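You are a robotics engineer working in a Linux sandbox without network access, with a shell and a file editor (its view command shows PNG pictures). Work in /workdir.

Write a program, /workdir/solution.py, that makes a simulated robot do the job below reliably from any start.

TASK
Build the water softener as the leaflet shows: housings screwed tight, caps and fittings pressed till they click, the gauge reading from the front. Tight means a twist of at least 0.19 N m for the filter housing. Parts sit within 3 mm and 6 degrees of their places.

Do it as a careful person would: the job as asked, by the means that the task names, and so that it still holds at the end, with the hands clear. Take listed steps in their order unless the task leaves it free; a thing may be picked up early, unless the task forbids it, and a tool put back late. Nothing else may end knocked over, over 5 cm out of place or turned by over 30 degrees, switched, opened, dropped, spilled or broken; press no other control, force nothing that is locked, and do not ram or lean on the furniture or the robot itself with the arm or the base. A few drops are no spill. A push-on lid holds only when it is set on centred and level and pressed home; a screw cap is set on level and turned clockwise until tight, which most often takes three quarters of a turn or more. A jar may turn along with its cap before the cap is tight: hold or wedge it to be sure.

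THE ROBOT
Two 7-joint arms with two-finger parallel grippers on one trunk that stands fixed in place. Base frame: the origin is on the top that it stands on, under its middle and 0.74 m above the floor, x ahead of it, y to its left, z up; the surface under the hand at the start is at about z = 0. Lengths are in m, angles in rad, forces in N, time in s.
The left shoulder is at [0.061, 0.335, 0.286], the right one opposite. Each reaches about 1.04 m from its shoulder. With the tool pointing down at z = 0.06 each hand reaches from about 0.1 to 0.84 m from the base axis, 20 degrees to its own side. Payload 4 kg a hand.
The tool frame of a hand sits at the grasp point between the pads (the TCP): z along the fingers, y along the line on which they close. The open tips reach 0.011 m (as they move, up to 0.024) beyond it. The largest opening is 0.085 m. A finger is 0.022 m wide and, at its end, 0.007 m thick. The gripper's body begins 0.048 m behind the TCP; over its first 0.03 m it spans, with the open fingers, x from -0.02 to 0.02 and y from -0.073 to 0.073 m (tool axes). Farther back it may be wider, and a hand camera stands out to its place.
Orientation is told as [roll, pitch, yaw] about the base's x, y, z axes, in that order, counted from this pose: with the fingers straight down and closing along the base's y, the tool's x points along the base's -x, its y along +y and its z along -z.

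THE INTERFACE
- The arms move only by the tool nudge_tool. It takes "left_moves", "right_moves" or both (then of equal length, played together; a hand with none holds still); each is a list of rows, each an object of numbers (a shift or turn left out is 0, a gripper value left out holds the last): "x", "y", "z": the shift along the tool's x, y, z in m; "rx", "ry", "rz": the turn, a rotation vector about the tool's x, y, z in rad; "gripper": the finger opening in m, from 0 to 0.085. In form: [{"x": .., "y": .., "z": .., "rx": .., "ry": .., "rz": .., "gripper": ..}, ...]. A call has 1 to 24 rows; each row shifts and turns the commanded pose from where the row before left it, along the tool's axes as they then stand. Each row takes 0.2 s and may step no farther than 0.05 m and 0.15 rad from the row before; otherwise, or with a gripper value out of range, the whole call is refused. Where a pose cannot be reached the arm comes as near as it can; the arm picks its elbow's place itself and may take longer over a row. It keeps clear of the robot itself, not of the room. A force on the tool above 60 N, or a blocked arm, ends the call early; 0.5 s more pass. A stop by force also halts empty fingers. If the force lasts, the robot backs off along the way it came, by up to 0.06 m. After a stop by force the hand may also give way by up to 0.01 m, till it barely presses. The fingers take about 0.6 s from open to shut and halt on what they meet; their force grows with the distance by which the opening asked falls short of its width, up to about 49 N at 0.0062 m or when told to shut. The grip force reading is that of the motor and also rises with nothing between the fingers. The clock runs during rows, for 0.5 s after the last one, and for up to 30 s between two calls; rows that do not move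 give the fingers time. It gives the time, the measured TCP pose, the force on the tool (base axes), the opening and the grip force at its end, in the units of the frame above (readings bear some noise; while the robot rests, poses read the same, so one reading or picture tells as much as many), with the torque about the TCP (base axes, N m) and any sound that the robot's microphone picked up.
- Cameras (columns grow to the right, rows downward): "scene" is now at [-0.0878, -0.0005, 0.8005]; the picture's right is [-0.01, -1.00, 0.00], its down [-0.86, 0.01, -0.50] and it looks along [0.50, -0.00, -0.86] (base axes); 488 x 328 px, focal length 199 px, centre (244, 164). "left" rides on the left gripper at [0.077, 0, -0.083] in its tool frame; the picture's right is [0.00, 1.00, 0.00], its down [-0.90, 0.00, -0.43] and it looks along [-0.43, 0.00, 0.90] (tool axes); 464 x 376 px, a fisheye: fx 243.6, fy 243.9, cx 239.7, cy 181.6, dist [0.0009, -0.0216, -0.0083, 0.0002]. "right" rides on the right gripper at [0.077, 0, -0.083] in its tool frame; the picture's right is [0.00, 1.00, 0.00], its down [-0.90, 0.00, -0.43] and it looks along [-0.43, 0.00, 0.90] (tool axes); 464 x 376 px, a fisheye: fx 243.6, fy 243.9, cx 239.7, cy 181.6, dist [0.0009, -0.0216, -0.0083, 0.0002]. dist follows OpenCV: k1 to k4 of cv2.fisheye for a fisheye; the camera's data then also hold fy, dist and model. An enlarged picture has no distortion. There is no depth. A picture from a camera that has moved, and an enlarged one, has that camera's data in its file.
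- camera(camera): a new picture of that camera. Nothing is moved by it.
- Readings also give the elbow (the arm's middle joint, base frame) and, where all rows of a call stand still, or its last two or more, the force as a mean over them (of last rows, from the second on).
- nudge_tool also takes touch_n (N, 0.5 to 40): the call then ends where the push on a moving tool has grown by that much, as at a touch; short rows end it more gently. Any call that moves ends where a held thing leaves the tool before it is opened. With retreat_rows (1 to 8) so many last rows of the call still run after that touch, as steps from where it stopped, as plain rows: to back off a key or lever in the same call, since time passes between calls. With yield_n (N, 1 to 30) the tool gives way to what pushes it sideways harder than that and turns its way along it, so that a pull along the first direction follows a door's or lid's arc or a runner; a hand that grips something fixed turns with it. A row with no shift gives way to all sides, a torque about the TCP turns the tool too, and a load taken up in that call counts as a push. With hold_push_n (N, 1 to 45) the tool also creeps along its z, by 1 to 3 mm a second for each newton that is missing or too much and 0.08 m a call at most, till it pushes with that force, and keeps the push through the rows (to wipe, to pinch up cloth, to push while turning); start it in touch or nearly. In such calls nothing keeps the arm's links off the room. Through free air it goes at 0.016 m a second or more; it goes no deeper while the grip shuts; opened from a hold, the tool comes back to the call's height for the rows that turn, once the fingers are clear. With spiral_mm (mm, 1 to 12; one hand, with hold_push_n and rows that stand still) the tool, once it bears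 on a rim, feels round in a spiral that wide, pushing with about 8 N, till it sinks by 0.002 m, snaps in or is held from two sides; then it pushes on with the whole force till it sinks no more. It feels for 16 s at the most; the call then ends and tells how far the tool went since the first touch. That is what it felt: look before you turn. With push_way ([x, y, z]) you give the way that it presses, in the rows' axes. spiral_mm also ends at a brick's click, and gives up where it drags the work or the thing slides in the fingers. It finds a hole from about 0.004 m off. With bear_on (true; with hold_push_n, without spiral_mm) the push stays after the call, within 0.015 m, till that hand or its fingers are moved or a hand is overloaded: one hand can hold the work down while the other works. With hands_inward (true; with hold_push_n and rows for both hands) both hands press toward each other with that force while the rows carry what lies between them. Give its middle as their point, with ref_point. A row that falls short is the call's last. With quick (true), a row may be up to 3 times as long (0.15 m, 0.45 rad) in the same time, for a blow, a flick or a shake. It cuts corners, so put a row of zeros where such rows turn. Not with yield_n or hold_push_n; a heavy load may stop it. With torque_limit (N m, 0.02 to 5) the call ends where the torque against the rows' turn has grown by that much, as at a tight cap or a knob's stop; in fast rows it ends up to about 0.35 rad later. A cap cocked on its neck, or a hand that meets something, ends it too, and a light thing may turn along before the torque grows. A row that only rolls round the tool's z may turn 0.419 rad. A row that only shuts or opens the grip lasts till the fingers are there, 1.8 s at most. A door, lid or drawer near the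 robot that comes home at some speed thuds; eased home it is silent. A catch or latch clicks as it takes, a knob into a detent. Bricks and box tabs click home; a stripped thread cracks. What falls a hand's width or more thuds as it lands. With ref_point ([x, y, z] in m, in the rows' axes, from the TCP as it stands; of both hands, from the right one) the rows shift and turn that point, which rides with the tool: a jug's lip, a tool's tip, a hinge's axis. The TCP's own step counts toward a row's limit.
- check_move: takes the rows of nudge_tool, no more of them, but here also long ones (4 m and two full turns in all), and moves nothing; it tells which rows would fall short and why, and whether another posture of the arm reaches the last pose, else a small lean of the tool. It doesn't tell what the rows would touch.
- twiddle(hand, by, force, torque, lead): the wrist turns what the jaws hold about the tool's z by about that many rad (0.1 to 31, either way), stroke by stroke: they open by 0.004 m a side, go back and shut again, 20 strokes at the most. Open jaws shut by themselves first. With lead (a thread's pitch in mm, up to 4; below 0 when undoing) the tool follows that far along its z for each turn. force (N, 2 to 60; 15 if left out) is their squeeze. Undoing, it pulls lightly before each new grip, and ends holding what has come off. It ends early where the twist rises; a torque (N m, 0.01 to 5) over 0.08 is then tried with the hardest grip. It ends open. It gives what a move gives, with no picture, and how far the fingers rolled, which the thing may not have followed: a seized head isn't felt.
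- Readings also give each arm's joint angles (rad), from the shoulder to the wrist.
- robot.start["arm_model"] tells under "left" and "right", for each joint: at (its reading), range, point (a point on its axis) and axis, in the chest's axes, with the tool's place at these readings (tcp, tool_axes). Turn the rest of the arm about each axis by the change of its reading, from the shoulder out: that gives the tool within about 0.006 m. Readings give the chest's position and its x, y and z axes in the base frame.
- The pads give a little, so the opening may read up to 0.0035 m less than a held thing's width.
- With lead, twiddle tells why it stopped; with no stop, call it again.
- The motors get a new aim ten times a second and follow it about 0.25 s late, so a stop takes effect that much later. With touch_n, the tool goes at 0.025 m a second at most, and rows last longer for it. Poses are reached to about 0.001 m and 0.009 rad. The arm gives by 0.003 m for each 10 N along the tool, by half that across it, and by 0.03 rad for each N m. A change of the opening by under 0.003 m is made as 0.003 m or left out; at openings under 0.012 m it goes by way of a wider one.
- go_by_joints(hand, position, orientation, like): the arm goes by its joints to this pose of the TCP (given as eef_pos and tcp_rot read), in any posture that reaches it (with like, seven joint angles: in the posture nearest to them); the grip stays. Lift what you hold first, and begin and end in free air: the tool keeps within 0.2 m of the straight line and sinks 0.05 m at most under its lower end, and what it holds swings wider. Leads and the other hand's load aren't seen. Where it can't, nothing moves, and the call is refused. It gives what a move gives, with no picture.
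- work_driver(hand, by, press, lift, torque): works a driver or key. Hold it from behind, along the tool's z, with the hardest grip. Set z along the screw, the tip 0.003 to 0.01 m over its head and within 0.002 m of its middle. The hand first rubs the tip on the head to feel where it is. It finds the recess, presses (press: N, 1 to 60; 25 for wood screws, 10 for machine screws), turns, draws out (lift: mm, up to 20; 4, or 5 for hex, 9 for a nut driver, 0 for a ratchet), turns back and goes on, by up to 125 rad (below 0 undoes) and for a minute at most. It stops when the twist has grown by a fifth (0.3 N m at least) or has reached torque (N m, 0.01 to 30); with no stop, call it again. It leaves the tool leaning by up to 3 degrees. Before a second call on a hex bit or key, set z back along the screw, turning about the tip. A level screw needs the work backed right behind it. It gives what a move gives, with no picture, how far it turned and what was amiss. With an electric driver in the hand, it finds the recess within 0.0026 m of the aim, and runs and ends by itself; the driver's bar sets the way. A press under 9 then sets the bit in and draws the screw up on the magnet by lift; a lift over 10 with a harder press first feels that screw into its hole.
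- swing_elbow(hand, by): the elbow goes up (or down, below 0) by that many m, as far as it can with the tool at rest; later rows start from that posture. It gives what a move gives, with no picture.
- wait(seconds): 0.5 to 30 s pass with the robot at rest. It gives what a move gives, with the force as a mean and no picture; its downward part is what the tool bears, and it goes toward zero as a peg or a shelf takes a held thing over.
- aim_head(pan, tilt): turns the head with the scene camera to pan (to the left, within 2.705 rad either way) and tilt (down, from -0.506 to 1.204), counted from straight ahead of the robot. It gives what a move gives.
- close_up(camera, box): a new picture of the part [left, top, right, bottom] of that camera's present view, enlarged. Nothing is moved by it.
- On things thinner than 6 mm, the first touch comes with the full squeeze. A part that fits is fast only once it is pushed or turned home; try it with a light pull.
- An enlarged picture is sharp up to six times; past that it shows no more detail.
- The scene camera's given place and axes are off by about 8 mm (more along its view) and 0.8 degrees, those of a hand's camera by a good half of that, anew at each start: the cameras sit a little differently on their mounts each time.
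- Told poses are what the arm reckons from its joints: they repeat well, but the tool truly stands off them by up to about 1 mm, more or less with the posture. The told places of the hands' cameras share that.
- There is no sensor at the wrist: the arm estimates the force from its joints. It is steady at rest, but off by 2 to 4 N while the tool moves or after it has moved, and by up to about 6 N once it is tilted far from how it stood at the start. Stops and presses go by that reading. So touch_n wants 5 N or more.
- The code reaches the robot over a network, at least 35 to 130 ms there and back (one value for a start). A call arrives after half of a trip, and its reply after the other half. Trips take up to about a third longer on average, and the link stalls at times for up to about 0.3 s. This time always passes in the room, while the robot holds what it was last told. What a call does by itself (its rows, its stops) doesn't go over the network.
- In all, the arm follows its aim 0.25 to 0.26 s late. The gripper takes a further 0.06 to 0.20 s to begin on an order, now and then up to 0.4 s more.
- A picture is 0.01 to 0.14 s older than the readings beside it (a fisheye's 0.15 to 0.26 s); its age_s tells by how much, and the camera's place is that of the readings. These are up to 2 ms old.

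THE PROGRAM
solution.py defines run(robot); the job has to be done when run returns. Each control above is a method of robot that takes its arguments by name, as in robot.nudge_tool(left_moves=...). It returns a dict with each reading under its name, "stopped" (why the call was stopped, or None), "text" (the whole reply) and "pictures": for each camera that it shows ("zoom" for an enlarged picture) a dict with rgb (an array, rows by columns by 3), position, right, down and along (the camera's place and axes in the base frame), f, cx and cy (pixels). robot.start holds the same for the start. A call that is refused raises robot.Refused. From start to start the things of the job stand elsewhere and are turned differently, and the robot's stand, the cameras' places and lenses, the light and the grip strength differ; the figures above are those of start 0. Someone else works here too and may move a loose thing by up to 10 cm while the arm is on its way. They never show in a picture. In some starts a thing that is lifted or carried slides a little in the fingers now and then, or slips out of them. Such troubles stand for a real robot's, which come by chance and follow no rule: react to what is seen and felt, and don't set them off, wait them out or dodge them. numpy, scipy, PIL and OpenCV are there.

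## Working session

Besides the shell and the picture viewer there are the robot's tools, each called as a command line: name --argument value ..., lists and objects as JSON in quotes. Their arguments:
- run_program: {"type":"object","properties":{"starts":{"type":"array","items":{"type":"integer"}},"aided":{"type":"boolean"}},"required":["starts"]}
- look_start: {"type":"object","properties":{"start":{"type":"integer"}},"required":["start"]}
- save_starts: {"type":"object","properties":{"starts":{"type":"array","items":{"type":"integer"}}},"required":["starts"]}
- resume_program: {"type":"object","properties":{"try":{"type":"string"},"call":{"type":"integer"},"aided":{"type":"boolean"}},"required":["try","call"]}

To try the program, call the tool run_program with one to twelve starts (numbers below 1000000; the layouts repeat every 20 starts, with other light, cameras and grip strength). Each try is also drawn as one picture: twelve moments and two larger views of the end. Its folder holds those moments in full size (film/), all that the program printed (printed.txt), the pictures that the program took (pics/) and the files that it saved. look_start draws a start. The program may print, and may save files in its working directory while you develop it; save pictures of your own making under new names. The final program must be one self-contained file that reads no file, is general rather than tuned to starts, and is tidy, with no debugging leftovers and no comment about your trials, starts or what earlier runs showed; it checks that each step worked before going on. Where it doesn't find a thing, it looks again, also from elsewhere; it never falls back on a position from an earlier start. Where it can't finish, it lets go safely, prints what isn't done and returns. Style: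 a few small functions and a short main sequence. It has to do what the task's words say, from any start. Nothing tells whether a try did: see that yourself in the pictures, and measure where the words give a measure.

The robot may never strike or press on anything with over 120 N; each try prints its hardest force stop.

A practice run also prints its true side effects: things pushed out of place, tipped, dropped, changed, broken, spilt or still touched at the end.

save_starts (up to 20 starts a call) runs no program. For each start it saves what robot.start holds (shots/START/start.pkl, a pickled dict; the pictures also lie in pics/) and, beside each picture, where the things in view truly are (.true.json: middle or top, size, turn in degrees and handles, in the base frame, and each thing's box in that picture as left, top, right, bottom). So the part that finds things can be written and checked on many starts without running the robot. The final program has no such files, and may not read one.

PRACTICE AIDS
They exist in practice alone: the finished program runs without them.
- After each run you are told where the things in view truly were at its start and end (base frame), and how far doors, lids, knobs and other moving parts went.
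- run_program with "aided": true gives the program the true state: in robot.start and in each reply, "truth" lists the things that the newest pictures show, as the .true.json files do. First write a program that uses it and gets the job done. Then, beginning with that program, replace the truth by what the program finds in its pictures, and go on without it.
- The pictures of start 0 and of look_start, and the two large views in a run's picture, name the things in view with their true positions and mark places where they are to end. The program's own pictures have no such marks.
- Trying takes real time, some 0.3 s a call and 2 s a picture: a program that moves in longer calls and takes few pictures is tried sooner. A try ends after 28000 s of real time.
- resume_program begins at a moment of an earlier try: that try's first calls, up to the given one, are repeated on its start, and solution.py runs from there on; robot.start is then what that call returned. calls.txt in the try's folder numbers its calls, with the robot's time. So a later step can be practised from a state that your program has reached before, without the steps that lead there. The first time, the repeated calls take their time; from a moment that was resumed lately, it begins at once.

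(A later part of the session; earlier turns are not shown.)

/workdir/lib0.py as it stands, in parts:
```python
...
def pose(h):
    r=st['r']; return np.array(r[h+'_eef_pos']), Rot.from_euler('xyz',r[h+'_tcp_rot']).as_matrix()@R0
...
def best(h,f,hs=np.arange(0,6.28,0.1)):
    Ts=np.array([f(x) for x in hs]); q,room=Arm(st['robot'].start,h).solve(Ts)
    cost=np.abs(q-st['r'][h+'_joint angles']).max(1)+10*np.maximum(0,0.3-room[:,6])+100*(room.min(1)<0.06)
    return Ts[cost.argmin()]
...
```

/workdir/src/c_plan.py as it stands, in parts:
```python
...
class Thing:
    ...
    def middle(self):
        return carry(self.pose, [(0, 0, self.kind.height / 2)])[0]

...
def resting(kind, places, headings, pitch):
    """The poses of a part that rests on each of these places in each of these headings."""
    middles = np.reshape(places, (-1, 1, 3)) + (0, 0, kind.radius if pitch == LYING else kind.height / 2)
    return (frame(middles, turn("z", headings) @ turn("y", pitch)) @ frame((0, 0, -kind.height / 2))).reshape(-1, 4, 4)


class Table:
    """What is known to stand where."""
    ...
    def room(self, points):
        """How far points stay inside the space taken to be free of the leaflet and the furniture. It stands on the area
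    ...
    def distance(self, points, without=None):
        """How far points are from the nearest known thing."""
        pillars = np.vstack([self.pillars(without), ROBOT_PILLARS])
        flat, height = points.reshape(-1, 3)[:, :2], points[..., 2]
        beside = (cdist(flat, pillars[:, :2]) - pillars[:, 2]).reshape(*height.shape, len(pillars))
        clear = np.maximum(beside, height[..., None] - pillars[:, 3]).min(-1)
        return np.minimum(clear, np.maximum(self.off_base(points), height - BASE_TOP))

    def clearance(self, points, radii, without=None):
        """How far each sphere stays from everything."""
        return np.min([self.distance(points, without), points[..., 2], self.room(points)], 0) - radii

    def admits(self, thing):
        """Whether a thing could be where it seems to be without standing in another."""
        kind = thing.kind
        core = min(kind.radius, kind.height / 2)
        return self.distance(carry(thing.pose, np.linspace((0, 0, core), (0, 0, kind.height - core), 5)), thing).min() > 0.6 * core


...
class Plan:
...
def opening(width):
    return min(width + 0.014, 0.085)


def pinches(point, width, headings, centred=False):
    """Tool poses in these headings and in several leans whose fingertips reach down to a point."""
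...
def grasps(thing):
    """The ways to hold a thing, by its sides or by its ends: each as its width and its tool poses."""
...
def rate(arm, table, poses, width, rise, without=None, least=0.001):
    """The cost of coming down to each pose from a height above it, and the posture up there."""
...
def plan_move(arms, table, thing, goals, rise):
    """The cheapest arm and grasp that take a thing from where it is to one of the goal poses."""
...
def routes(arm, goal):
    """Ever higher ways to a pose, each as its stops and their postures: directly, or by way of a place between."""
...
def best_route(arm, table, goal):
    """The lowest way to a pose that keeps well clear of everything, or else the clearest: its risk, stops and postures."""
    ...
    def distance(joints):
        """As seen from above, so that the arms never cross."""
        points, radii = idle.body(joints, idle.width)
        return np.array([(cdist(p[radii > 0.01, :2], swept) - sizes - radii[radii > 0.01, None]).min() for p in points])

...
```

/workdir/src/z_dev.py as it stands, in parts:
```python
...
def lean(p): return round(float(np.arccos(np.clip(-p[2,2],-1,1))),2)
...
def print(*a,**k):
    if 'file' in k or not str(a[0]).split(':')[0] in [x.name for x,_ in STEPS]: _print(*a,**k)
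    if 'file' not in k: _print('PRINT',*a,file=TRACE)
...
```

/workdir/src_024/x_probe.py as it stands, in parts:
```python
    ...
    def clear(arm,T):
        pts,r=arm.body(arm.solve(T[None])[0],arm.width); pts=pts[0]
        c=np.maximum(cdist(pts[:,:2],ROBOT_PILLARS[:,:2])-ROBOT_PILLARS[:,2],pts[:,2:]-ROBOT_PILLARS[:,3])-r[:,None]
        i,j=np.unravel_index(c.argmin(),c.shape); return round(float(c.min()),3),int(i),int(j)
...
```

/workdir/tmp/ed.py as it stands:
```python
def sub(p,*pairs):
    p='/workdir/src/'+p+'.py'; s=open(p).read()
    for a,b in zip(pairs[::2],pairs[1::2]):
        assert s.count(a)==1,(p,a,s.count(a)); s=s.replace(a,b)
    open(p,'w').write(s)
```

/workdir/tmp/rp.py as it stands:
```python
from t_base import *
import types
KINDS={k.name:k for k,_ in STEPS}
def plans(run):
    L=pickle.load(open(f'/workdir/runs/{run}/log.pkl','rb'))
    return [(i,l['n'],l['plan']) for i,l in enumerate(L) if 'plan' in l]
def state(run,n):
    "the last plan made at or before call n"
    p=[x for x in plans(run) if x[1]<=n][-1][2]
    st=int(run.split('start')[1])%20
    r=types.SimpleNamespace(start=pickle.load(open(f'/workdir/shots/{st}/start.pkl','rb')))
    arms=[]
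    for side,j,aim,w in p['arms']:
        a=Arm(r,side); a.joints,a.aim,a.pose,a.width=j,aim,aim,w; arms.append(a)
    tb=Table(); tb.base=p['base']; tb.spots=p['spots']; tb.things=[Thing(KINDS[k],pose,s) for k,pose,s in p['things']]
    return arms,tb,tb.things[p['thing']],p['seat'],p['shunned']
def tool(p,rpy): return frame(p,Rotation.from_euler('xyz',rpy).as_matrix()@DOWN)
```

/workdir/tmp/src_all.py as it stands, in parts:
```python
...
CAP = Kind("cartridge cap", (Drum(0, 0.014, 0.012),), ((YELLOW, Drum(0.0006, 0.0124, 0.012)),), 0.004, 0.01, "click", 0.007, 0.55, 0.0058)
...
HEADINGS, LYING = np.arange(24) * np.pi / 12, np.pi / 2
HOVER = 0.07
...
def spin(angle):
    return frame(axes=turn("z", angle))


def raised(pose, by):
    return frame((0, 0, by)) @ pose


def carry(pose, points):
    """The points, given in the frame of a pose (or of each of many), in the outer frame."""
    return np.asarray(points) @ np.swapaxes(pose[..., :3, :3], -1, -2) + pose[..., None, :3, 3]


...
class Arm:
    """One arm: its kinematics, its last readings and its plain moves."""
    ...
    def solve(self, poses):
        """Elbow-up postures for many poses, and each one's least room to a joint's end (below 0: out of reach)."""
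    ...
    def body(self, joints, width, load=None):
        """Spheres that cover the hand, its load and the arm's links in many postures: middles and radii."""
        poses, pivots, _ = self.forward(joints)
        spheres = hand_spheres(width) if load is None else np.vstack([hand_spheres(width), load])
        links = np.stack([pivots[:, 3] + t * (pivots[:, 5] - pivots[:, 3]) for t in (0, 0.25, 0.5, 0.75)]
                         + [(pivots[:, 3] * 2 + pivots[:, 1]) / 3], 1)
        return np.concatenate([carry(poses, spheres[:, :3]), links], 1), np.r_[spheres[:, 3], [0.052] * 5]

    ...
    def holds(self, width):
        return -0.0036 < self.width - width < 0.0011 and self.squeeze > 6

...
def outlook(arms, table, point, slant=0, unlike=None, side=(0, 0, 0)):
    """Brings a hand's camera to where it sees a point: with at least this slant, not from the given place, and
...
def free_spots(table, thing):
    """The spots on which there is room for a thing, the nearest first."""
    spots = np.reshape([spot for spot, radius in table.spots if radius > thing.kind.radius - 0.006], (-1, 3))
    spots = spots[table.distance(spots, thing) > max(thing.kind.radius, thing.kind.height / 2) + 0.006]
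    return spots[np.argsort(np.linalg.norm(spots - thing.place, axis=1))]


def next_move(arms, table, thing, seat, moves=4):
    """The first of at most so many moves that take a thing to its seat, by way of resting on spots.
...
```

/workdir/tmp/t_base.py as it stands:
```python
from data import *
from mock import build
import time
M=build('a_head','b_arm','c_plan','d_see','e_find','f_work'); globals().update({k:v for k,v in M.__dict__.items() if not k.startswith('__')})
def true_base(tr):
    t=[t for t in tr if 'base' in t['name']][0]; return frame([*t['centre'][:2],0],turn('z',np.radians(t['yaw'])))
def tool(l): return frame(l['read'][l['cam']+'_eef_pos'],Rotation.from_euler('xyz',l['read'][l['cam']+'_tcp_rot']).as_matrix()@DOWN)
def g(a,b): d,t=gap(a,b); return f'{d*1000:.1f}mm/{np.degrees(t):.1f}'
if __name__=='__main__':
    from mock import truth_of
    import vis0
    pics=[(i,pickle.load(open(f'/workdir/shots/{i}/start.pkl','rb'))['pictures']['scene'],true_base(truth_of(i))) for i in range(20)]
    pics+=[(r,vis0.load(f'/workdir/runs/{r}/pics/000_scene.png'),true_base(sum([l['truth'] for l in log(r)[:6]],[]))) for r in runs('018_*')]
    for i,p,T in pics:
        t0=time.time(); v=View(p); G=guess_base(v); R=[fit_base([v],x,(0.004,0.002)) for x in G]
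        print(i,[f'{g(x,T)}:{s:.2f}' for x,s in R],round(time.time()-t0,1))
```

```bash
cd /workdir/tmp && cat > dry.sh <<'EOF'
#!/bin/sh
cd /workdir/tmp; export OMP_NUM_THREADS=1; rm -f fails/*
python dry.py $1 $2 "range(0,20,2)" > d0.txt 2>&1 & python dry.py $1 $2 "range(1,20,2)" > d1.txt 2>&1; wait
cat d0.txt d1.txt | cut -c1-170
EOF
chmod +x dry.sh; time ./dry.sh 0.7 1
```

```text
0 t 1176 swings 174 cpu 33 leaf 0.019 wall 0.074 arm 0.074 thing 0.014 drops 12 
2 t 944 swings 132 cpu 48 leaf 0.023 wall 0.077 arm 0.08 thing 0.005 drops 12 {'no hand gets a': 24} 
     FAIL ('filter housi', 'no hand gets', [-0.294, 0.147, 0.033], np.float64(1.6), 0.156) 
     FAIL ('outlet nippl', 'no hand gets', [0.077, 0.086, 0.008], np.float64(1.6), 0.02)
4 t 880 swings 121 cpu 55 leaf 0.041 wall 0.072 arm 0.033 thing 0.004 drops 10 {'no hand gets a': 24} 
     FAIL ('cartridge ca', 'no hand gets', [-0.049, 0.054, 0.041], np.float64(3.1), -0.012) 
     FAIL ('outlet nippl', 'no hand gets', [-0.081, -0.013, 0.043], np.float64(1.6), -0.053)
6 t 1083 swings 161 cpu 62 leaf 0.039 wall 0.066 arm 0.057 thing 0.006 drops 10 {'no hand gets a': 36} 
     FAIL ('sealing ring', 'no hand gets', [-0.294, 0.016, 0.008], np.float64(0.0), 0.156) 
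     FAIL ('carbon cartr', 'no hand gets', [-0.061, 0.007, 0.052], np.float64(1.6), -0.059) 
     FAIL ('cartridge ca', 'no hand gets', [-0.055, -0.011, 0.041], np.float64(3.1), -0.055)
8 t 1100 swings 154 cpu 43 leaf 0.025 wall 0.068 arm 0.093 thing 0.01 drops 11 
src:557: UserWarning: Gimbal lock detected. Setting third angle to zero since it is not possible to uniquely determine all angles.
src:258: UserWarning: Gimbal lock detected. Setting third angle to zero since it is not possible to uniquely determine all angles.
src:241: UserWarning: Gimbal lock detected. Setting third angle to zero since it is not possible to uniquely determine all angles.
10 t 1101 swings 157 cpu 32 leaf 0.014 wall 0.084 arm 0.065 thing 0.012 drops 10 
12 t 1335 swings 193 cpu 36 leaf 0.021 wall 0.058 arm 0.034 thing -0.01 drops 9 
14 t 957 swings 131 cpu 35 leaf 0.019 wall 0.102 arm 0.107 thing 0.012 drops 11 {'no hand gets a': 12} 
     FAIL ('filter housi', 'no hand gets', [0.016, -0.03, 0.063], np.float64(1.6), -0.036)
16 t 1032 swings 135 cpu 22 leaf 0.024 wall 0.053 arm 0.036 thing 0.013 drops 12 {'no hand gets a': 12} 
     FAIL ('cartridge ca', 'there is no free way for the hand', [-0.369, -0.007, 0.016], np.float64(1.6), 0.231) 
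     FAIL ('cartridge ca', 'no hand gets', [0.042, 0.021, 0.046], np.float64(1.6), -0.045)
18 t 1242 swings 172 cpu 42 leaf -0.005 wall 0.073 arm 0.033 thing 0.006 drops 12 
1 t 1049 swings 145 cpu 24 leaf -0.008 wall 0.077 arm 0.101 thing 0.013 drops 11  
     FAIL ('outlet nippl', 'there is no free way for the hand', [0.192, -0.228, 0.008], np.float64(1.6), 0.162)
3 t 1051 swings 143 cpu 28 leaf 0.028 wall 0.051 arm 0.051 thing 0.014 drops 10 
5 t 943 swings 120 cpu 28 leaf 0.029 wall 0.081 arm 0.072 thing 0.013 drops 11 {'no hand gets a': 24} 
     FAIL ('cartridge ca', 'no hand gets', [-0.137, 0.076, 0.012], np.float64(1.6), 0.01) 
     FAIL ('inlet nipple', 'no hand gets', [0.054, -0.008, 0.042], np.float64(1.6), -0.058)
7 t 884 swings 120 cpu 26 leaf 0.047 wall 0.051 arm 0.086 thing 0.002 drops 9 {'there is no fr': 1, 'no hand gets a': 12} 
     FAIL ('inlet nipple', 'there is no free way for the hand', [-0.089, 0.175, 0.008], np.float64(1.6), 0.109) 
     FAIL ('blending kno', 'no hand gets', [-0.122, -0.005, 0.044], np.float64(0.0), -0.016)
src:557: UserWarning: Gimbal lock detected. Setting third angle to zero since it is not possible to uniquely determine all angles.
src:258: UserWarning: Gimbal lock detected. Setting third angle to zero since it is not possible to uniquely determine all angles.
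src:241: UserWarning: Gimbal lock detected. Setting third angle to zero since it is not possible to uniquely determine all angles.
9 t 950 swings 126 cpu 41 leaf 0.013 wall 0.066 arm 0.069 thing 0.014 drops 9 {'no hand gets a': 24} 
     FAIL ('cartridge ca', 'no hand gets', [-0.068, 0.112, 0.007], np.float64(3.1), 0.046) 
     FAIL ('cartridge ca', 'no hand gets', [0.049, 0.042, 0.041], np.float64(0.0), -0.024)
11 t 1106 swings 162 cpu 31 leaf 0.018 wall 0.047 arm 0.083 thing -0.005 drops 12 
13 t 1082 swings 160 cpu 33 leaf 0.024 wall 0.092 arm 0.06 thing 0.013 drops 14 {'no hand gets a': 12} 
     FAIL ('filter housi', 'no hand gets', [-0.217, 0.179, 0.033], np.float64(1.6), 0.113)
15 t 1213 swings 177 cpu 36 leaf 0.004 wall 0.062 arm 0.037 thing 0.004 drops 13 {'no hand gets a': 24} 
     FAIL ('filter housi', 'no hand gets', [-0.019, -0.026, 0.063], np.float64(1.6), -0.04) 
     FAIL ('filter housi', 'no hand gets', [0.223, 0.159, 0.033], np.float64(1.6), 0.093)
17 t 1048 swings 150 cpu 39 leaf 0.033 wall 0.077 arm 0.035 thing 0.009 drops 11 {'no hand gets a': 12} 
     FAIL ('pressure gau', 'no hand gets', [-0.092, -0.024, 0.05], np.float64(1.6), -0.042)
19 t 1007 swings 132 cpu 20 leaf 0.035 wall 0.066 arm 0.045 thing 0.002 drops 9  
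     FAIL ('outlet nippl', 'there is no free way for the hand', [0.31, -0.005, 0.008], np.float64(1.6), 0.172)
real	6m47.949s
user	10m40.760s
sys	1m1.583s
```

```bash
cd /workdir/tmp && cp -r fails fails1 && cat > why.py <<'EOF'
from rp import *
import glob,sys,warnings; warnings.simplefilter('ignore')
def load(f):
    p=pickle.load(open(f,'rb')); st=int(f.split('/')[-1].split('_')[0])
    r=types.SimpleNamespace(start=pickle.load(open(f'/workdir/shots/{st}/start.pkl','rb'))); arms=[]
    for side,j,aim,w in p['arms']:
        a=Arm(r,side); a.joints,a.aim,a.pose,a.width=j,aim,aim,w; arms.append(a)
    arms[0].other,arms[1].other=arms[::-1]
    tb=Table(); tb.base=p['base']; tb.spots=p['spots']; tb.things=[Thing(KINDS[k],pose,s) for k,pose,s in p['things']]
    return arms,tb,tb.things[p['thing']],p['seat']
if __name__=='__main__':
  for f in sorted(glob.glob(sys.argv[1])):
    arms,tb,th,seat=load(f); t0=time.time(); plan=next_move(arms,tb,th,seat); out=[]
    for a in arms:
        for w,P in grasps(th):
            c,_=rate(a,tb,P,opening(w),HOVER,th); low,room=a.solve(P); ok=room>0.03
            if ok.any():
                pts,R=a.body(low[ok],opening(w)); d=(np.minimum(tb.distance(pts,th),pts[...,2])-R).min(1); out.append(f'{np.isfinite(c).sum()}/{ok.sum()}:{d.max()*1000:.0f}')
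    print(f.split('/')[-1][:-4],th.kind.name[:10],round(th.pitch,1),carry(np.linalg.inv(tb.base),[th.middle])[0].round(3),'PLAN %.0f'%plan.cost if plan else 'none',*out,'spots',len(free_spots(tb,th)),f'{time.time()-t0:.0f}s')
EOF
OMP_NUM_THREADS=1 python why.py 'fails1/*'
```

```text
13_1_9 filter hou 1.6 [-0.22  0.18  0.03] none 4/24:5 3/12:4 spots 1 0s
14_1_10 filter hou 1.6 [ 0.02 -0.03  0.06] none 0/19:-4 0/18:-4 spots 2 0s
15_1_11 filter hou 1.6 [0.22 0.16 0.03] none 5/10:20 9/12:16 spots 2 0s
15_1_9 filter hou 1.6 [-0.02 -0.03  0.06] none 6/24:13 6/24:13 spots 0 0s
16_1_7 cartridge  1.6 [-0.37 -0.01  0.02] PLAN 17 11/24:7 18/24:17 10/18:7 7/7:17 spots 8 4s
16_1_8 cartridge  1.6 [0.04 0.02 0.05] none 0/25:-14 0/14:-10 0/16:-14 0/18:-10 spots 9 0s
17_1_15 pressure g 1.6 [-0.09 -0.02  0.05] none 0/8:-8 0/21:-0 0/24:-9 0/21:1 spots 14 0s
19_1_13 outlet nip 1.6 [ 0.31 -0.01  0.01] PLAN 12 4/4:3 2/4:11 12/26:3 11/13:11 spots 12 2s
1_1_13 outlet nip 1.6 [ 0.19 -0.23  0.01] PLAN 14 2/9:3 10/21:11 0/15:-9 13/23:11 spots 12 9s
2_1_10 filter hou 1.6 [-0.29  0.15  0.03] none 0/14:-18 spots 2 0s
2_1_13 outlet nip 1.6 [0.08 0.09 0.01] none 0/9:-24 0/21:-1 0/22:-8 0/8:-16 spots 12 0s
4_1_13 outlet nip 1.6 [-0.08 -0.01  0.04] none 0/24:-12 0/21:-2 0/15:-23 0/22:-0 spots 12 0s
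4_1_6 cartridge  3.1 [-0.05  0.05  0.04] none 0/206:-2 8/230:4 spots 7 2s
5_1_12 inlet nipp 1.6 [ 0.05 -0.01  0.04] none 0/25:-3 0/15:-25 0/16:-33 0/16:-24 spots 12 0s
5_1_6 cartridge  1.6 [-0.14  0.08  0.01] none 0/25:-0 0/13:-4 0/11:-4 0/26:-4 spots 7 0s
6_1_1 sealing ri 0.0 [-0.29  0.02  0.01] none 0/180:0 0/171:0 spots 2 0s
6_1_5 carbon car 1.6 [-0.06  0.01  0.05] none 0/10:-15 0/24:-9 0/25:-12 0/25:-9 spots 6 0s
6_1_7 cartridge  3.1 [-0.06 -0.01  0.04] none 2/190:4 20/259:5 spots 8 2s
7_1_12 inlet nipp 1.6 [-0.09  0.17  0.01] PLAN 22 10/26:3 10/12:11 1/6:3 7/8:11 spots 12 8s
7_1_14 blending k 0.0 [-0.12 -0.01  0.04] none 0/252:-1 0/266:-1 spots 13 1s
9_1_6 cartridge  3.1 [-0.07  0.11  0.01] none 22/61:5 71/232:5 spots 7 2s
9_1_7 cartridge  0.0 [0.05 0.04 0.04] none 0/203:-3 0/253:-4 spots 8 1s
```

```bash
cd /workdir/tmp && cat > t1.py <<'EOF'
from why import *
for f in ('9_1_6','15_1_11','13_1_9'):
  arms,tb,th,seat=load(f'fails1/{f}.pkl'); k=th.kind; sp=free_spots(tb,th); print(f,sp[:3].round(2).tolist())
  for pitch in (0,LYING,np.pi):
    ps=[plan_move(arms,tb,th,resting(k,s,HEADINGS[::2] if pitch==0 else HEADINGS[::4],pitch),0.03) for s in sp[:3]]; print(round(pitch,1),[p and round(float(p.cost)) for p in ps])
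  if k is CAP: t2=Thing(k,resting(k,sp[0],[0],np.pi)[0]); goals=resting(k,sp[0],HEADINGS[::4],LYING)
  else: t2=th; goals=resting(k,sp[0],HEADINGS[::2],0)
  w,P=grasps(t2)[0]; a=arms[0]; c,_=rate(a,tb,P,opening(w),HOVER,th); lean=np.arccos(np.clip(-P[:,2,2],-1,1)); print(' pick leans',sorted(set(lean[np.isfinite(c)].round(2).tolist())))
  G=(goals@(np.linalg.inv(t2.pose)@P[np.isfinite(c)])[:,None]).reshape(-1,4,4); low,room=a.solve(G); lean=np.arccos(np.clip(-G[:,2,2],-1,1)); ok=(room>0.03)&(a.solve(raised(G,0.03))[1]>0.03)
  pts,R=a.body(low[ok],opening(w)); print(' place',len(G),ok.sum(),sorted(set(lean[ok].round(2).tolist())),'floor',(pts[...,2]-R).min(1).max(initial=-9).round(4),'things',(tb.distance(pts,th)-R).min(1).max(initial=-9).round(4),'room',(tb.room(pts)-R).min(1).max(initial=-9).round(4),'all',tb.clearance(pts,R,th).min(1).max(initial=-9).round(4))
EOF
OMP_NUM_THREADS=1 python t1.py
```

```text
9_1_6 [[0.22, 0.32, 0.0], [0.28, 0.32, 0.0], [0.34, 0.32, 0.0]]
0 [None, None, None]
1.6 [None, None, None]
3.1 [4, 4, 5]
 pick leans [0.45, 0.6, 0.75, 0.9]
 place 186 119 [0.71, 0.83, 0.85, 0.94, 0.98, 0.99, 1.06, 1.07, 1.12, 1.14, 1.16, 1.18, 1.22, 1.26, 1.28, 1.35, 1.39, 1.42, 1.57] floor -0.0003 things 0.0308 room 0.1339 all -0.0003
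15_1_11 [[0.28, -0.31, 0.0], [0.36, -0.24, 0.0]]
0 [None, None]
1.6 [4, 4]
3.1 [17, 29]
 pick leans [0.3, 0.45, 0.6]
 place 60 26 [1.87, 2.02, 2.17] floor -0.0626 things 0.0268 room 0.0416 all -0.0627
13_1_9 [[0.43, -0.2, 0.0]]
0 [None]
1.6 [9]
3.1 [16]
 pick leans [0.15, 0.3]
 place 48 13 [1.72, 1.87] floor -0.0145 things 0.0184 room 0.0967 all -0.0148
```

```bash
cd /workdir/tmp && python - <<'EOF'
from ed import sub
sub('c_plan','''        place_cost, place_joints = rate(arm, table, (goals @ holds[:, None]).reshape(-1, 4, 4), opening(width), rise, thing)
''','''        ends = goals @ spin(-np.arctan2(holds[:, 1, 2], holds[:, 0, 2]) * (abs(goals[0, 2, 2]) < 0.5))[:, None]     # if lying, hand uppermost
        place_cost, place_joints = rate(arm, table, (ends @ holds[:, None]).reshape(-1, 4, 4), opening(width), rise, thing)
''','holds[i], goals[j])','holds[i], ends[i, j])')
EOF
cat > t1.py <<'EOF'
from why import *
for f in ('15_1_11','13_1_9'):
  arms,tb,th,seat=load(f'fails1/{f}.pkl'); k=th.kind; sp=free_spots(tb,th); print(f,sp[:3].round(2).tolist())
  for g in resting(k,sp[0],HEADINGS[::4],LYING):
    p=plan_move(arms,tb,th,g[None],0.03); t2=Thing(k,g)
    a=plan_move(arms,tb,t2,resting(k,sp[0],HEADINGS[::2],0),0.03); tb.things.remove(th); b=plan_move(arms,tb,t2,resting(k,sp[0],HEADINGS[::2],0),0.03); n=len(free_spots(tb,t2)); tb.things.append(th)
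    print(g[:2,2].round(1),[x and round(float(x.cost)) for x in (p,a,b)],len(free_spots(tb,t2)),n)
EOF
OMP_NUM_THREADS=1 python t1.py
```

```text
15_1_11 [[0.28, -0.31, 0.0], [0.36, -0.24, 0.0]]
[1. 0.] [12, None, None] 0 2
[0.5 0.9] [7, None, 18] 0 2
[-0.5  0.9] [11, None, 19] 0 2
[-1.  0.] [6, None, None] 0 2
[-0.5 -0.9] [4, None, None] 0 2
[ 0.5 -0.9] [12, None, None] 0 2
13_1_9 [[0.43, -0.2, 0.0]]
[1. 0.] [None, None, None] 0 1
[0.5 0.9] [14, None, 12] 0 1
[-0.5  0.9] [9, None, 11] 0 1
[-1.  0.] [None, None, 11] 0 1
[-0.5 -0.9] [12, None, 20] 0 1
[ 0.5 -0.9] [10, None, None] 0 1
```

```bash
cd /workdir/tmp && python - <<'EOF'
from ed import sub
sub('c_plan','''    """Tool poses in these headings and in several leans whose fingertips reach down to a point."""
    poses = []
    for lean in np.arange(7) * 0.15:
        out = 0.011 * np.cos(lean) if centred else np.clip(0.0015 / max(np.tan(lean), 1e-6), 0.003, 0.011)
''','''    """Tool poses in these headings and in several leans whose fingertips reach down to a point, or a little short of it."""
    poses = []
    for lean in np.arange(8) * 0.15:
        out = short + (0.011 * np.cos(lean) if centred else np.clip(0.0015 / max(np.tan(lean), 1e-6), 0.003, 0.011))
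''','def pinches(point, width, headings, centred=False):','def pinches(point, width, headings, short, centred=False):',
'''def grasps(thing):
    """The ways to hold a thing, by its sides or by its ends: each as its width and its tool poses."""''','''def grasps(thing, short):
    """The ways to hold a thing, by its sides or by its ends: each as its width and its tool poses."""''',
'kind.low), across, HEADINGS))]','kind.low), across, HEADINGS, short))]',
'pinches(flank, across, along, True)), (kind.height, pinches(thing.middle, kind.height, along + np.pi / 2))]','pinches(flank, across, along, short, True)), (kind.height, pinches(thing.middle, kind.height, along + np.pi / 2, short))]',
'def rate(arm, table, poses, width, rise, without=None, least=0.001):','def rate(arm, table, poses, width, rise, without=None, least=0.001):',
'''            cost[some] += np.where(clear.min(1) > least, 0, np.inf) +''','''            free = (clear.min(1) > least) & (points[..., 2] - radii > min(0.001, least + 0.003)).all(1)
            cost[some] += np.where(free, 0, np.inf) +''',
'def plan_move(arms, table, thing, goals, rise):','def plan_move(arms, table, thing, goals, rise, tight):',
'grasps(thing)):\n        cost, pick_joints = rate(arm, table, picks, opening(width), HOVER, thing)','grasps(thing, 0) + grasps(thing, 0.007) * tight):\n        cost, pick_joints = rate(arm, table, picks, opening(width), HOVER, thing, 0.001 - 0.004 * tight)',
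)
sub('f_work','''def next_move(arms, table, thing, seat, moves=4):''','''def next_move(arms, table, thing, seat, moves=4, tight=False):''',
'kind.entry + 0.03) if','kind.entry + 0.03, False) if',
'''            plan = plan_move(arms, table, thing, goals, 0.03)
            onward = plan and next_move(arms, table, Thing(kind, plan.goal), seat, stage + 1)
            if onward:
                plan.cost += onward.cost
                plans.append(plan)
''','''            plan = table.admits(Thing(kind, goals[0]), thing, 1.1) and plan_move(arms, table, thing, goals, 0.03, tight)
            if plan:
                here, thing.pose = thing.pose, plan.goal
                onward, thing.pose = next_move(arms, table, thing, seat, stage + 1), here
                plans += [replace(plan, cost=plan.cost + onward.cost)] if onward else []
''','''    spots = spots[table.distance(spots, thing) > max(thing.kind.radius, thing.kind.height / 2) + 0.006]''','''    spots = spots[table.distance(spots, thing) > thing.kind.radius + 0.006]''',
'plan = next_move(arms, table, thing, seat)\n','plan = next_move(arms, table, thing, seat) or next_move(arms, table, thing, seat, tight=True)\n',
'0, thing, -0.001)','0, thing, -0.004)')
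sub('a_head','import dataclass','import dataclass, replace')
sub('c_plan','''    def admits(self, thing):
        """Whether a thing could be where it seems to be without standing in another."""''','''    def admits(self, thing, without=None, share=0.6):
        """Whether so much of a thing's girth stays outside the other things."""''','5)), thing).min() > 0.6 * core','5)), without).min() > share * core')
sub('z_dev','seat,moves=4):','seat,moves=4,tight=False):')
EOF
sed -i 's/plan=next_move(arms,tb,th,seat);/plan=next_move(arms,tb,th,seat) or next_move(arms,tb,th,seat,tight=True);/; s/grasps(th):/grasps(th,0)+grasps(th,0.007):/' why.py; grep -n "admits" ../src/*.py | cut -c1-120; OMP_NUM_THREADS=1 python why.py 'fails1/*'
```

```text
../src/c_plan.py:103:    def admits(self, thing, without=None, share=0.6):
../src/e_find.py:89:    if hint.pose is None or not table.admits(hint):
../src/e_find.py:96:    return hint.pose is not None and table.admits(hint)
../src/e_find.py:109:            if worth > 0.7 * kind.sure and tried < 2 and kind in table.missing() and table.admits(h
../src/f_work.py:244:            plan = table.admits(Thing(kind, goals[0]), thing, 1.1) and plan_move(arms, table, thing
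13_1_9 filter hou 1.6 [-0.22  0.18  0.03] PLAN 24 4/26:5 2/26:6 3/12:4 1/12:8 spots 1 1s
14_1_10 filter hou 1.6 [ 0.02 -0.03  0.06] PLAN 14 0/21:-4 0/22:-2 0/20:-4 0/18:-1 spots 2 0s
15_1_11 filter hou 1.6 [0.22 0.16 0.03] PLAN 17 5/12:20 5/12:25 9/13:16 9/12:21 spots 3 8s
15_1_9 filter hou 1.6 [-0.02 -0.03  0.06] PLAN 33 6/26:13 3/26:13 6/27:13 3/27:13 spots 1 1s
16_1_7 cartridge  1.6 [-0.37 -0.01  0.02] PLAN 18 11/27:7 18/25:17 10/27:7 16/25:17 10/20:7 7/8:17 9/20:7 6/7:17 spots 8 8s
16_1_8 cartridge  1.6 [0.04 0.02 0.05] none 0/28:-14 0/15:-10 0/28:-13 0/14:-12 0/18:-14 0/20:-10 0/18:-13 0/20:-8 spots 9 1s
17_1_15 pressure g 1.6 [-0.09 -0.02  0.05] PLAN 19 0/9:-8 0/23:-0 0/9:-6 0/23:-2 0/26:-9 0/22:1 0/26:-8 0/22:-2 spots 14 3s
19_1_13 outlet nip 1.6 [ 0.31 -0.01  0.01] PLAN 12 4/5:3 2/6:11 4/5:3 2/6:11 13/30:3 11/14:11 13/30:3 11/13:11 spots 12 2s
1_1_13 outlet nip 1.6 [ 0.19 -0.23  0.01] PLAN 13 2/10:3 10/23:11 3/8:3 10/23:11 0/16:-9 14/26:11 0/15:-5 14/26:11 spots 12 9s
2_1_10 filter hou 1.6 [-0.29  0.15  0.03] none 0/15:-18 0/15:-12 spots 2 0s
2_1_13 outlet nip 1.6 [0.08 0.09 0.01] PLAN 12 0/10:-24 0/23:-1 0/8:-30 4/24:6 0/22:-8 0/9:-16 0/20:-6 0/9:-23 spots 12 11s
4_1_13 outlet nip 1.6 [-0.08 -0.01  0.04] PLAN 14 0/27:-12 0/23:-2 0/27:-12 0/23:-8 0/16:-23 0/24:-0 0/16:-24 0/24:-6 spots 12 9s
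4_1_6 cartridge  3.1 [-0.05  0.05  0.04] PLAN 37 0/226:-2 1/229:1 8/251:4 14/245:5 spots 7 7s
5_1_12 inlet nipp 1.6 [ 0.05 -0.01  0.04] none 0/28:-3 0/16:-25 0/28:-3 0/15:-22 0/18:-33 0/18:-20 0/18:-27 0/18:-17 spots 12 1s
5_1_6 cartridge  1.6 [-0.14  0.08  0.01] PLAN 13 0/28:1 0/13:-4 11/28:3 0/13:-2 0/11:-4 0/30:-3 2/11:3 0/30:-1 spots 7 12s
6_1_1 sealing ri 0.0 [-0.29  0.02  0.01] PLAN 14 0/200:0 0/204:0 0/189:0 0/189:0 spots 2 1s
6_1_5 carbon car 1.6 [-0.06  0.01  0.05] none 0/11:-15 0/26:-5 0/11:-13 0/26:2 0/26:-12 0/26:-9 0/26:-12 0/26:-7 spots 6 1s
6_1_7 cartridge  3.1 [-0.06 -0.01  0.04] none 2/210:4 6/209:5 20/283:5 28/283:5 spots 8 7s
7_1_12 inlet nipp 1.6 [-0.09  0.17  0.01] PLAN 20 10/30:3 10/12:11 10/30:3 10/12:11 1/7:3 7/11:11 1/7:3 7/11:11 spots 12 9s
7_1_14 blending k 0.0 [-0.12 -0.01  0.04] PLAN 7 0/277:-1 2/275:5 0/290:-1 0/282:2 spots 13 3s
9_1_6 cartridge  3.1 [-0.07  0.11  0.01] none 22/80:5 22/82:5 71/253:5 60/251:5 spots 7 4s
9_1_7 cartridge  0.0 [0.05 0.04 0.04] PLAN 9 0/222:-1 2/220:2 0/276:-4 0/273:-2 spots 8 2s
```

```bash
cd /workdir/tmp && cat > t1.py <<'EOF'
from why import *
arms,tb,th,seat=load(f'fails1/9_1_6.pkl'); k=th.kind; sp=free_spots(tb,th)
th.pose=resting(k,sp[1],[0],np.pi)[0]; goals=resting(k,sp[1],HEADINGS[::4],LYING)
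print([p and round(p.cost) for g in goals for p in [plan_move(arms,tb,th,g[None],0.03,False)]])
w,P=grasps(th,0)[0]; a=arms[0]; c,_=rate(a,tb,P,opening(w),HOVER,th); P=P[np.isfinite(c)]; holds=np.linalg.inv(th.pose)@P
ends=goals@spin(-np.arctan2(holds[:,1,2],holds[:,0,2]))[:,None]; G=(ends@holds[:,None]).reshape(-1,4,4); low,room=a.solve(G); lean=np.arccos(np.clip(-G[:,2,2],-1,1))
for L in sorted(set(lean.round(2))):
    ok=(room>0.03)&(lean.round(2)==L)
    if ok.any(): pts,R=a.body(low[ok],opening(w)); z=pts[...,2]-R; print(L,ok.sum(),z.min(1).max().round(4),R[z[0].argmin()],z[0].argmin())
EOF
OMP_NUM_THREADS=1 python t1.py
```

```text
[None, None, None, None, None, None]
0.97 22 0.0016 0.0 2
1.12 22 -0.0 0.0 2
1.27 11 0.0001 0.0 2
1.42 23 -0.0073 0.046 38
```

```bash
cd /workdir/tmp && python - <<'EOF'
from ed import sub
sub('c_plan','''            free = (clear.min(1) > least) & (points[..., 2] - radii > min(0.001, least + 0.003)).all(1)
            cost[some] += np.where(free, 0, np.inf) + (np.maximum(1 - clear[:, radii > 0] / 0.025, 0) ** 2).sum(1)
''','''            cost[some] += np.where(clear.min(1) > 0.001 - graze, 15 * (clear.min(1) < 0.001), np.inf)
            cost[some] += (np.maximum(1 - clear[:, radii > 0] / 0.025, 0) ** 2).sum(1)
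''','without=None, least=0.001):\n    """The cost of coming down to each pose from a height above it, and the posture up there."""',
'without=None, graze=0):\n    """The cost of coming down to each pose from a height above it, and the posture up there. At a price it may graze things."""',
'def plan_move(arms, table, thing, goals, rise, tight):','def plan_move(arms, table, thing, goals, rise):',
'''    for (rank, arm), (width, picks) in product(enumerate(arms), grasps(thing, 0) + grasps(thing, 0.007) * tight):
        cost, pick_joints = rate(arm, table, picks, opening(width), HOVER, thing, 0.001 - 0.004 * tight)
''','''    ways = [(short, *way) for short in (0, 0.007) for way in grasps(thing, short)]
    for (short, width, picks), (rank, arm) in product(ways, enumerate(arms)):
        cost, pick_joints = rate(arm, table, picks, opening(width), HOVER, thing, 0.004)
''','+ 25 * max(detour - 0.05, 0)\n','+ 25 * max(detour - 0.05, 0) + 800 * short\n',
'if np.isfinite(cost[i])]','if cost[i] < (best.cost if best else np.inf)]')
sub('f_work','0, thing, -0.004)','0, thing, 0.005)',', moves=4, tight=False):',', moves=4):','kind.entry + 0.03, False) if','kind.entry + 0.03) if',
' or next_move(arms, table, thing, seat, tight=True)','','goals, 0.03, tight)','goals, 0.03)',
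'''    stages = ([resting(kind, spot, HEADINGS[::2], 0) for spot in spots[:13 if moves == 4 else 3]],
              resting(kind, spots[:3], HEADINGS[::4], LYING)[:, None], [resting(kind, spot, HEADINGS[::4], np.pi) for spot in spots[:3]])
    for stage, choices in enumerate(stages[:moves - 1]):
        plans = []
        for goals in choices if abs(stage * LYING - thing.pitch) < 2 else ():
''','''    for stage in range(int(thing.pitch > LYING), min(moves - 1, 2 + int(thing.pitch > 0))):
        plans, poses = [], resting(kind, spots, HEADINGS[::2 + 2 * (stage == 1)], stage * LYING)
        for goals in poses.reshape(-1, 1 if stage == 1 else 12, 4, 4):
''','''if onward else []
''','''if onward else []
            if len(plans) > 1 and (stage or moves < 4):
                break
''')
sub('z_dev',',tight=False):','):')
EOF
sed -i 's/ or next_move(arms,tb,th,seat,tight=True);/;/' why.py; sed -n '/^def next_move/,/^def put_aside/p' ../src/f_work.py;  OMP_NUM_THREADS=1 python why.py 'fails1/*' | awk '{$4=$5=$6=""; print}' | sed 's/[0-9]*\/[0-9]*:-*[0-9]* //g'
```

```text
def next_move(arms, table, thing, seat, moves=4):
    """The first of at most so many moves that take a thing to its seat, by way of resting on spots.
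    A thing that has left its spot may stand askew, so it is stood on one first."""
    kind, spots = thing.kind, free_spots(table, thing)
    seats = table.base @ frame(seat) @ spin([0] if kind is GAUGE else HEADINGS)
    direct = plan_move(arms, table, thing, seats, kind.entry + 0.03) if thing.pitch == 0 else None
    if direct:
        direct.final = True
        if table.on_spot(thing):
            return direct
    for stage in range(int(thing.pitch > LYING), min(moves - 1, 2 + int(thing.pitch > 0))):
        plans, poses = [], resting(kind, spots, HEADINGS[::2 + 2 * (stage == 1)], stage * LYING)
        for goals in poses.reshape(-1, 1 if stage == 1 else 12, 4, 4):
            plan = table.admits(Thing(kind, goals[0]), thing, 1.1) and plan_move(arms, table, thing, goals, 0.03)
            if plan:
                here, thing.pose = thing.pose, plan.goal
                onward, thing.pose = next_move(arms, table, thing, seat, stage + 1), here
                plans += [replace(plan, cost=plan.cost + onward.cost)] if onward else []
            if len(plans) > 1 and (stage or moves < 4):
                break
        if plans or direct:
            return min(plans, key=lambda plan: plan.cost, default=direct)
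    return direct


def put_aside(arms, table):
13_1_9 filter hou    0.03] PLAN 42 spots 1 0s
14_1_10 filter hou    -0.03 0.06] PLAN 34 spots 2 0s
15_1_11 filter hou    0.03] PLAN 25 spots 3 1s
15_1_9 filter hou    0.06] PLAN 54 spots 1 0s
16_1_7 cartridge 1.6    PLAN 18 spots 8 2s
16_1_8 cartridge 1.6    none spots 9 2s
17_1_15 pressure g    0.05] PLAN 35 spots 14 1s
19_1_13 outlet nip    -0.01 0.01] PLAN 12 spots 12 2s
1_1_13 outlet nip    -0.23 0.01] PLAN 15 spots 12 1s
2_1_10 filter hou    0.03] none spots 2 0s
2_1_13 outlet nip    0.01] PLAN 21 spots 12 1s
4_1_13 outlet nip    0.04] PLAN 31 spots 12 1s
4_1_6 cartridge 3.1    PLAN 38 spots 7 2s
5_1_12 inlet nipp    -0.01 0.04] none spots 12 2s
5_1_6 cartridge 1.6    PLAN 19 spots 7 1s
6_1_1 sealing ri    0.01] PLAN 29 spots 2 0s
6_1_5 carbon car    0.05] none spots 6 1s
6_1_7 cartridge 3.1    PLAN 30 spots 8 2s
7_1_12 inlet nipp    0.01] PLAN 28 spots 12 1s
7_1_14 blending k    0.04] PLAN 16 spots 13 3s
9_1_6 cartridge 3.1    none spots 7 26s
9_1_7 cartridge 0.0    PLAN 19 spots 8 1s
```

```bash
cd /workdir/tmp && cat > t1.py <<'EOF'
from why import *
arms,tb,th,seat=load(f'fails1/9_1_6.pkl'); k=th.kind; sp=free_spots(tb,th); print(sp.round(2).tolist(),th.middle)
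for s in sp:
  print([p and round(p.cost) for g in resting(k,s,HEADINGS[::4],LYING) for p in [plan_move(arms,tb,th,g[None],0.03)]])
th.pose=resting(k,sp[2],[0],np.pi)[0]
for a in arms:
  w,P=grasps(th,0)[0]; low,room=a.solve(P); lean=np.arccos(np.clip(-P[:,2,2],-1,1)).round(2)
  for L in sorted(set(lean)):
    ok=(room>0.03)&(lean==L)
    if ok.any(): pts,R=a.body(low[ok],opening(w)); z=pts[...,2]-R; print(a.side,L,ok.sum(),'floor',z.min(1).max().round(4),z[0].argmin(),'things',(tb.distance(pts,th)-R).min(1).max().round(3),'room',(tb.room(pts)-R).min(1).max().round(3),np.isfinite(rate(a,tb,P[ok],opening(w),HOVER,th)[0]).sum())
EOF
OMP_NUM_THREADS=1 python t1.py
```

```text
[[0.22, 0.32, 0.0], [0.28, 0.32, 0.0], [0.34, 0.32, 0.0], [0.22, 0.39, 0.0], [0.34, 0.39, 0.0], [0.22, 0.46, 0.0], [0.34, 0.46, 0.0]] [0.23 0.25 0.01]
[None, None, None, None, None, None]
[None, None, None, None, None, None]
[None, None, None, None, None, None]
[None, None, 20, None, None, None]
[None, 19, None, None, None, None]
[None, None, 19, None, None, None]
[None, 19, None, None, None, None]
left 0.0 22 floor 0.0092 2 things 0.062 room 0.03 22
left 0.15 35 floor 0.0092 10 things 0.063 room 0.028 30
left 0.3 27 floor 0.0092 10 things 0.058 room 0.028 20
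left 0.45 23 floor 0.0091 28 things 0.059 room 0.028 15
left 0.6 20 floor 0.009 28 things 0.061 room 0.028 6
left 0.75 16 floor 0.0089 28 things 0.062 room 0.028 2
left 0.9 18 floor 0.0087 36 things 0.064 room 0.028 1
left 1.05 20 floor 0.0088 36 things 0.066 room 0.031 0
right 0.0 22 floor 0.0092 28 things 0.062 room 0.03 22
right 0.15 26 floor 0.0093 2 things 0.064 room 0.032 24
right 0.3 24 floor 0.0093 2 things 0.059 room 0.029 20
right 0.45 24 floor 0.0093 2 things 0.05 room 0.031 21
right 0.6 24 floor 0.0092 2 things 0.047 room 0.034 12
right 0.75 24 floor 0.0091 2 things 0.043 room 0.037 2
right 0.9 20 floor 0.009 2 things 0.029 room 0.041 0
right 1.05 16 floor 0.0088 2 things 0.017 room 0.045 0
```

```bash
cd /workdir/tmp && cat > t1.py <<'EOF'
from why import *
def trav(arm,table,goal):
    r=best_route(arm,table,goal); print('  travel',arm.side,arm.aim[:3,3].round(2),goal[:3,3].round(2),arm.joints.round(1),arm.solve(goal[None])[0][0].round(1),'risk',r[0])
    if r[1] is None:
        o,sz=arm.other.body(arm.other.joints[None],arm.other.width); print('   other',arm.other.aim[:3,3].round(2))
        print('   ',[(round(s[0][2,3],2).item(),len(s),(table.distance(P)-R).min().round(3).item(),(table.room(P)-R).min().round(3).item(),((cdist(P.reshape(-1,3),o[0])-sz).min(1).reshape(P.shape[:2])-R).min().round(3).item()) for s,j in routes(arm,goal) for P,R in [arm.body(np.linspace(j[:-1],j[1:],24).reshape(-1,7),arm.width)]][-7:])
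    arm.aim=arm.pose=goal; arm.joints=arm.solve(goal[None])[0][0]
M.travel=trav
for f in ('16_1_7','1_1_13','7_1_12','19_1_13'):
    arms,tb,th,seat=load(f'fails1/{f}.pkl'); print(f,th.middle.round(2))
    for side in (-1,1): outlook(arms,tb,th.middle,0.4,side=side*th.pose[:3,2])
EOF
OMP_NUM_THREADS=1 python t1.py | cut -c1-260
```

```text
16_1_7 [0.17 0.11 0.02]
  travel right [ 0.36 -0.1   0.17] [0.39 0.09 0.26] [ 0.7  0.3 -0.   1.9  0.   0.9  2.3] [ 0.9  0.6 -0.   1.2  0.   1.4  0.1] risk 0.0
  travel right [0.39 0.09 0.26] [ 0.07 -0.09  0.26] [ 0.9  0.6 -0.   1.2  0.   1.4  0.1] [ 1.5 -0.1 -0.   2.1  0.   1.1  1.6] risk inf
   other [0.15 0.41 0.44]
    [(0.42, 3, -0.015, 0.048, 0.189), (0.44, 2, -0.027, 0.048, 0.155), (0.44, 3, -0.018, 0.048, 0.183), (0.44, 3, -0.015, 0.048, 0.189), (0.45, 2, -0.027, 0.048, 0.158), (0.45, 3, -0.018, 0.048, 0.185), (0.45, 3, -0.016, 0.048, 0.19)]
1_1_13 [ 0.12 -0.04  0.01]
  travel right [0.3  0.26 0.12] [0.24 0.14 0.26] [ 1.2  1.  -0.   0.9  0.   1.2  1.4] [ 1.2  0.5 -0.   1.3  0.   1.3  0.9] risk 0.0
  travel right [0.24 0.14 0.26] [-0.08 -0.14  0.26] [ 1.2  0.5 -0.   1.3  0.   1.3  0.9] [ 2.2 -0.1  0.   2.1  0.   1.1  2.5] risk inf
   other [0.14 0.62 0.3 ]
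    [(0.4, 3, -0.044, 0.136, 0.119), (0.42, 2, -0.076, 0.1, 0.077), (0.42, 3, -0.052, 0.113, 0.102), (0.42, 3, -0.044, 0.116, 0.113), (0.44, 2, -0.076, 0.079, 0.073), (0.44, 3, -0.052, 0.093, 0.098), (0.44, 3, -0.044, 0.096, 0.109)]
7_1_12 [0.2  0.13 0.01]
  travel right [0.39 0.26 0.19] [ 0.44 -0.01  0.3 ] [ 1.1  1.  -0.   0.5  0.   1.6 -2.1] [ 0.7  0.5 -0.   1.3  0.   1.4 -1.7] risk 0.0
  travel left [0.11 0.44 0.44] [-0.02  0.12  0.26] [-1.1 -0.4  0.   1.7 -0.   1.8  0.1] [ 2.  -0.1 -0.   2.1 -0.   1.1  2.2] risk 0.024344441559331437
  travel right [ 0.44 -0.01  0.3 ] [ 0.18 -0.34  0.44] [ 0.7  0.5 -0.   1.3  0.   1.4 -1.7] [-0.1 -0.4 -0.   1.7  0.   1.8 -0.9] risk 0.0
  travel left [-0.02  0.12  0.26] [0.4  0.03 0.26] [ 2.  -0.1 -0.   2.1 -0.   1.1  2.2] [ 0.7  0.4  0.   1.5 -0.   1.2  0.9] risk inf
   other [ 0.18 -0.34  0.44]
    [(0.4, 3, -0.021, 0.136, 0.262), (0.42, 2, -0.04, 0.109, 0.185), (0.42, 3, -0.009, 0.115, 0.233), (0.42, 3, -0.021, 0.119, 0.262), (0.44, 2, -0.04, 0.088, 0.188), (0.44, 3, -0.009, 0.095, 0.235), (0.44, 3, -0.021, 0.099, 0.263)]
19_1_13 [ 0.18 -0.24  0.01]
  travel right [0.18 0.18 0.12] [-0.05 -0.26  0.26] [ 1.3  0.7 -0.   1.5  0.   1.   1.4] [ 2.5 -0.4  0.   2.3 -0.   1.2 -0.4] risk inf
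   other [0.37 0.59 0.3 ]
    [(0.42, 3, -0.044, 0.112, 0.074), (0.44, 2, -0.081, 0.055, 0.071), (0.44, 3, -0.048, 0.087, 0.071), (0.44, 3, -0.044, 0.091, 0.071), (0.46, 2, -0.082, 0.032, 0.069), (0.46, 3, -0.048, 0.065, 0.069), (0.46, 3, -0.044, 0.069, 0.069)]
  travel right [-0.05 -0.26  0.26] [ 0.36 -0.12  0.26] [ 2.5 -0.4  0.   2.3 -0.   1.2 -0.4] [ 0.6  0.2 -0.   1.8 -0.   1.1 -1.1] risk 0.0008936450655333966
```

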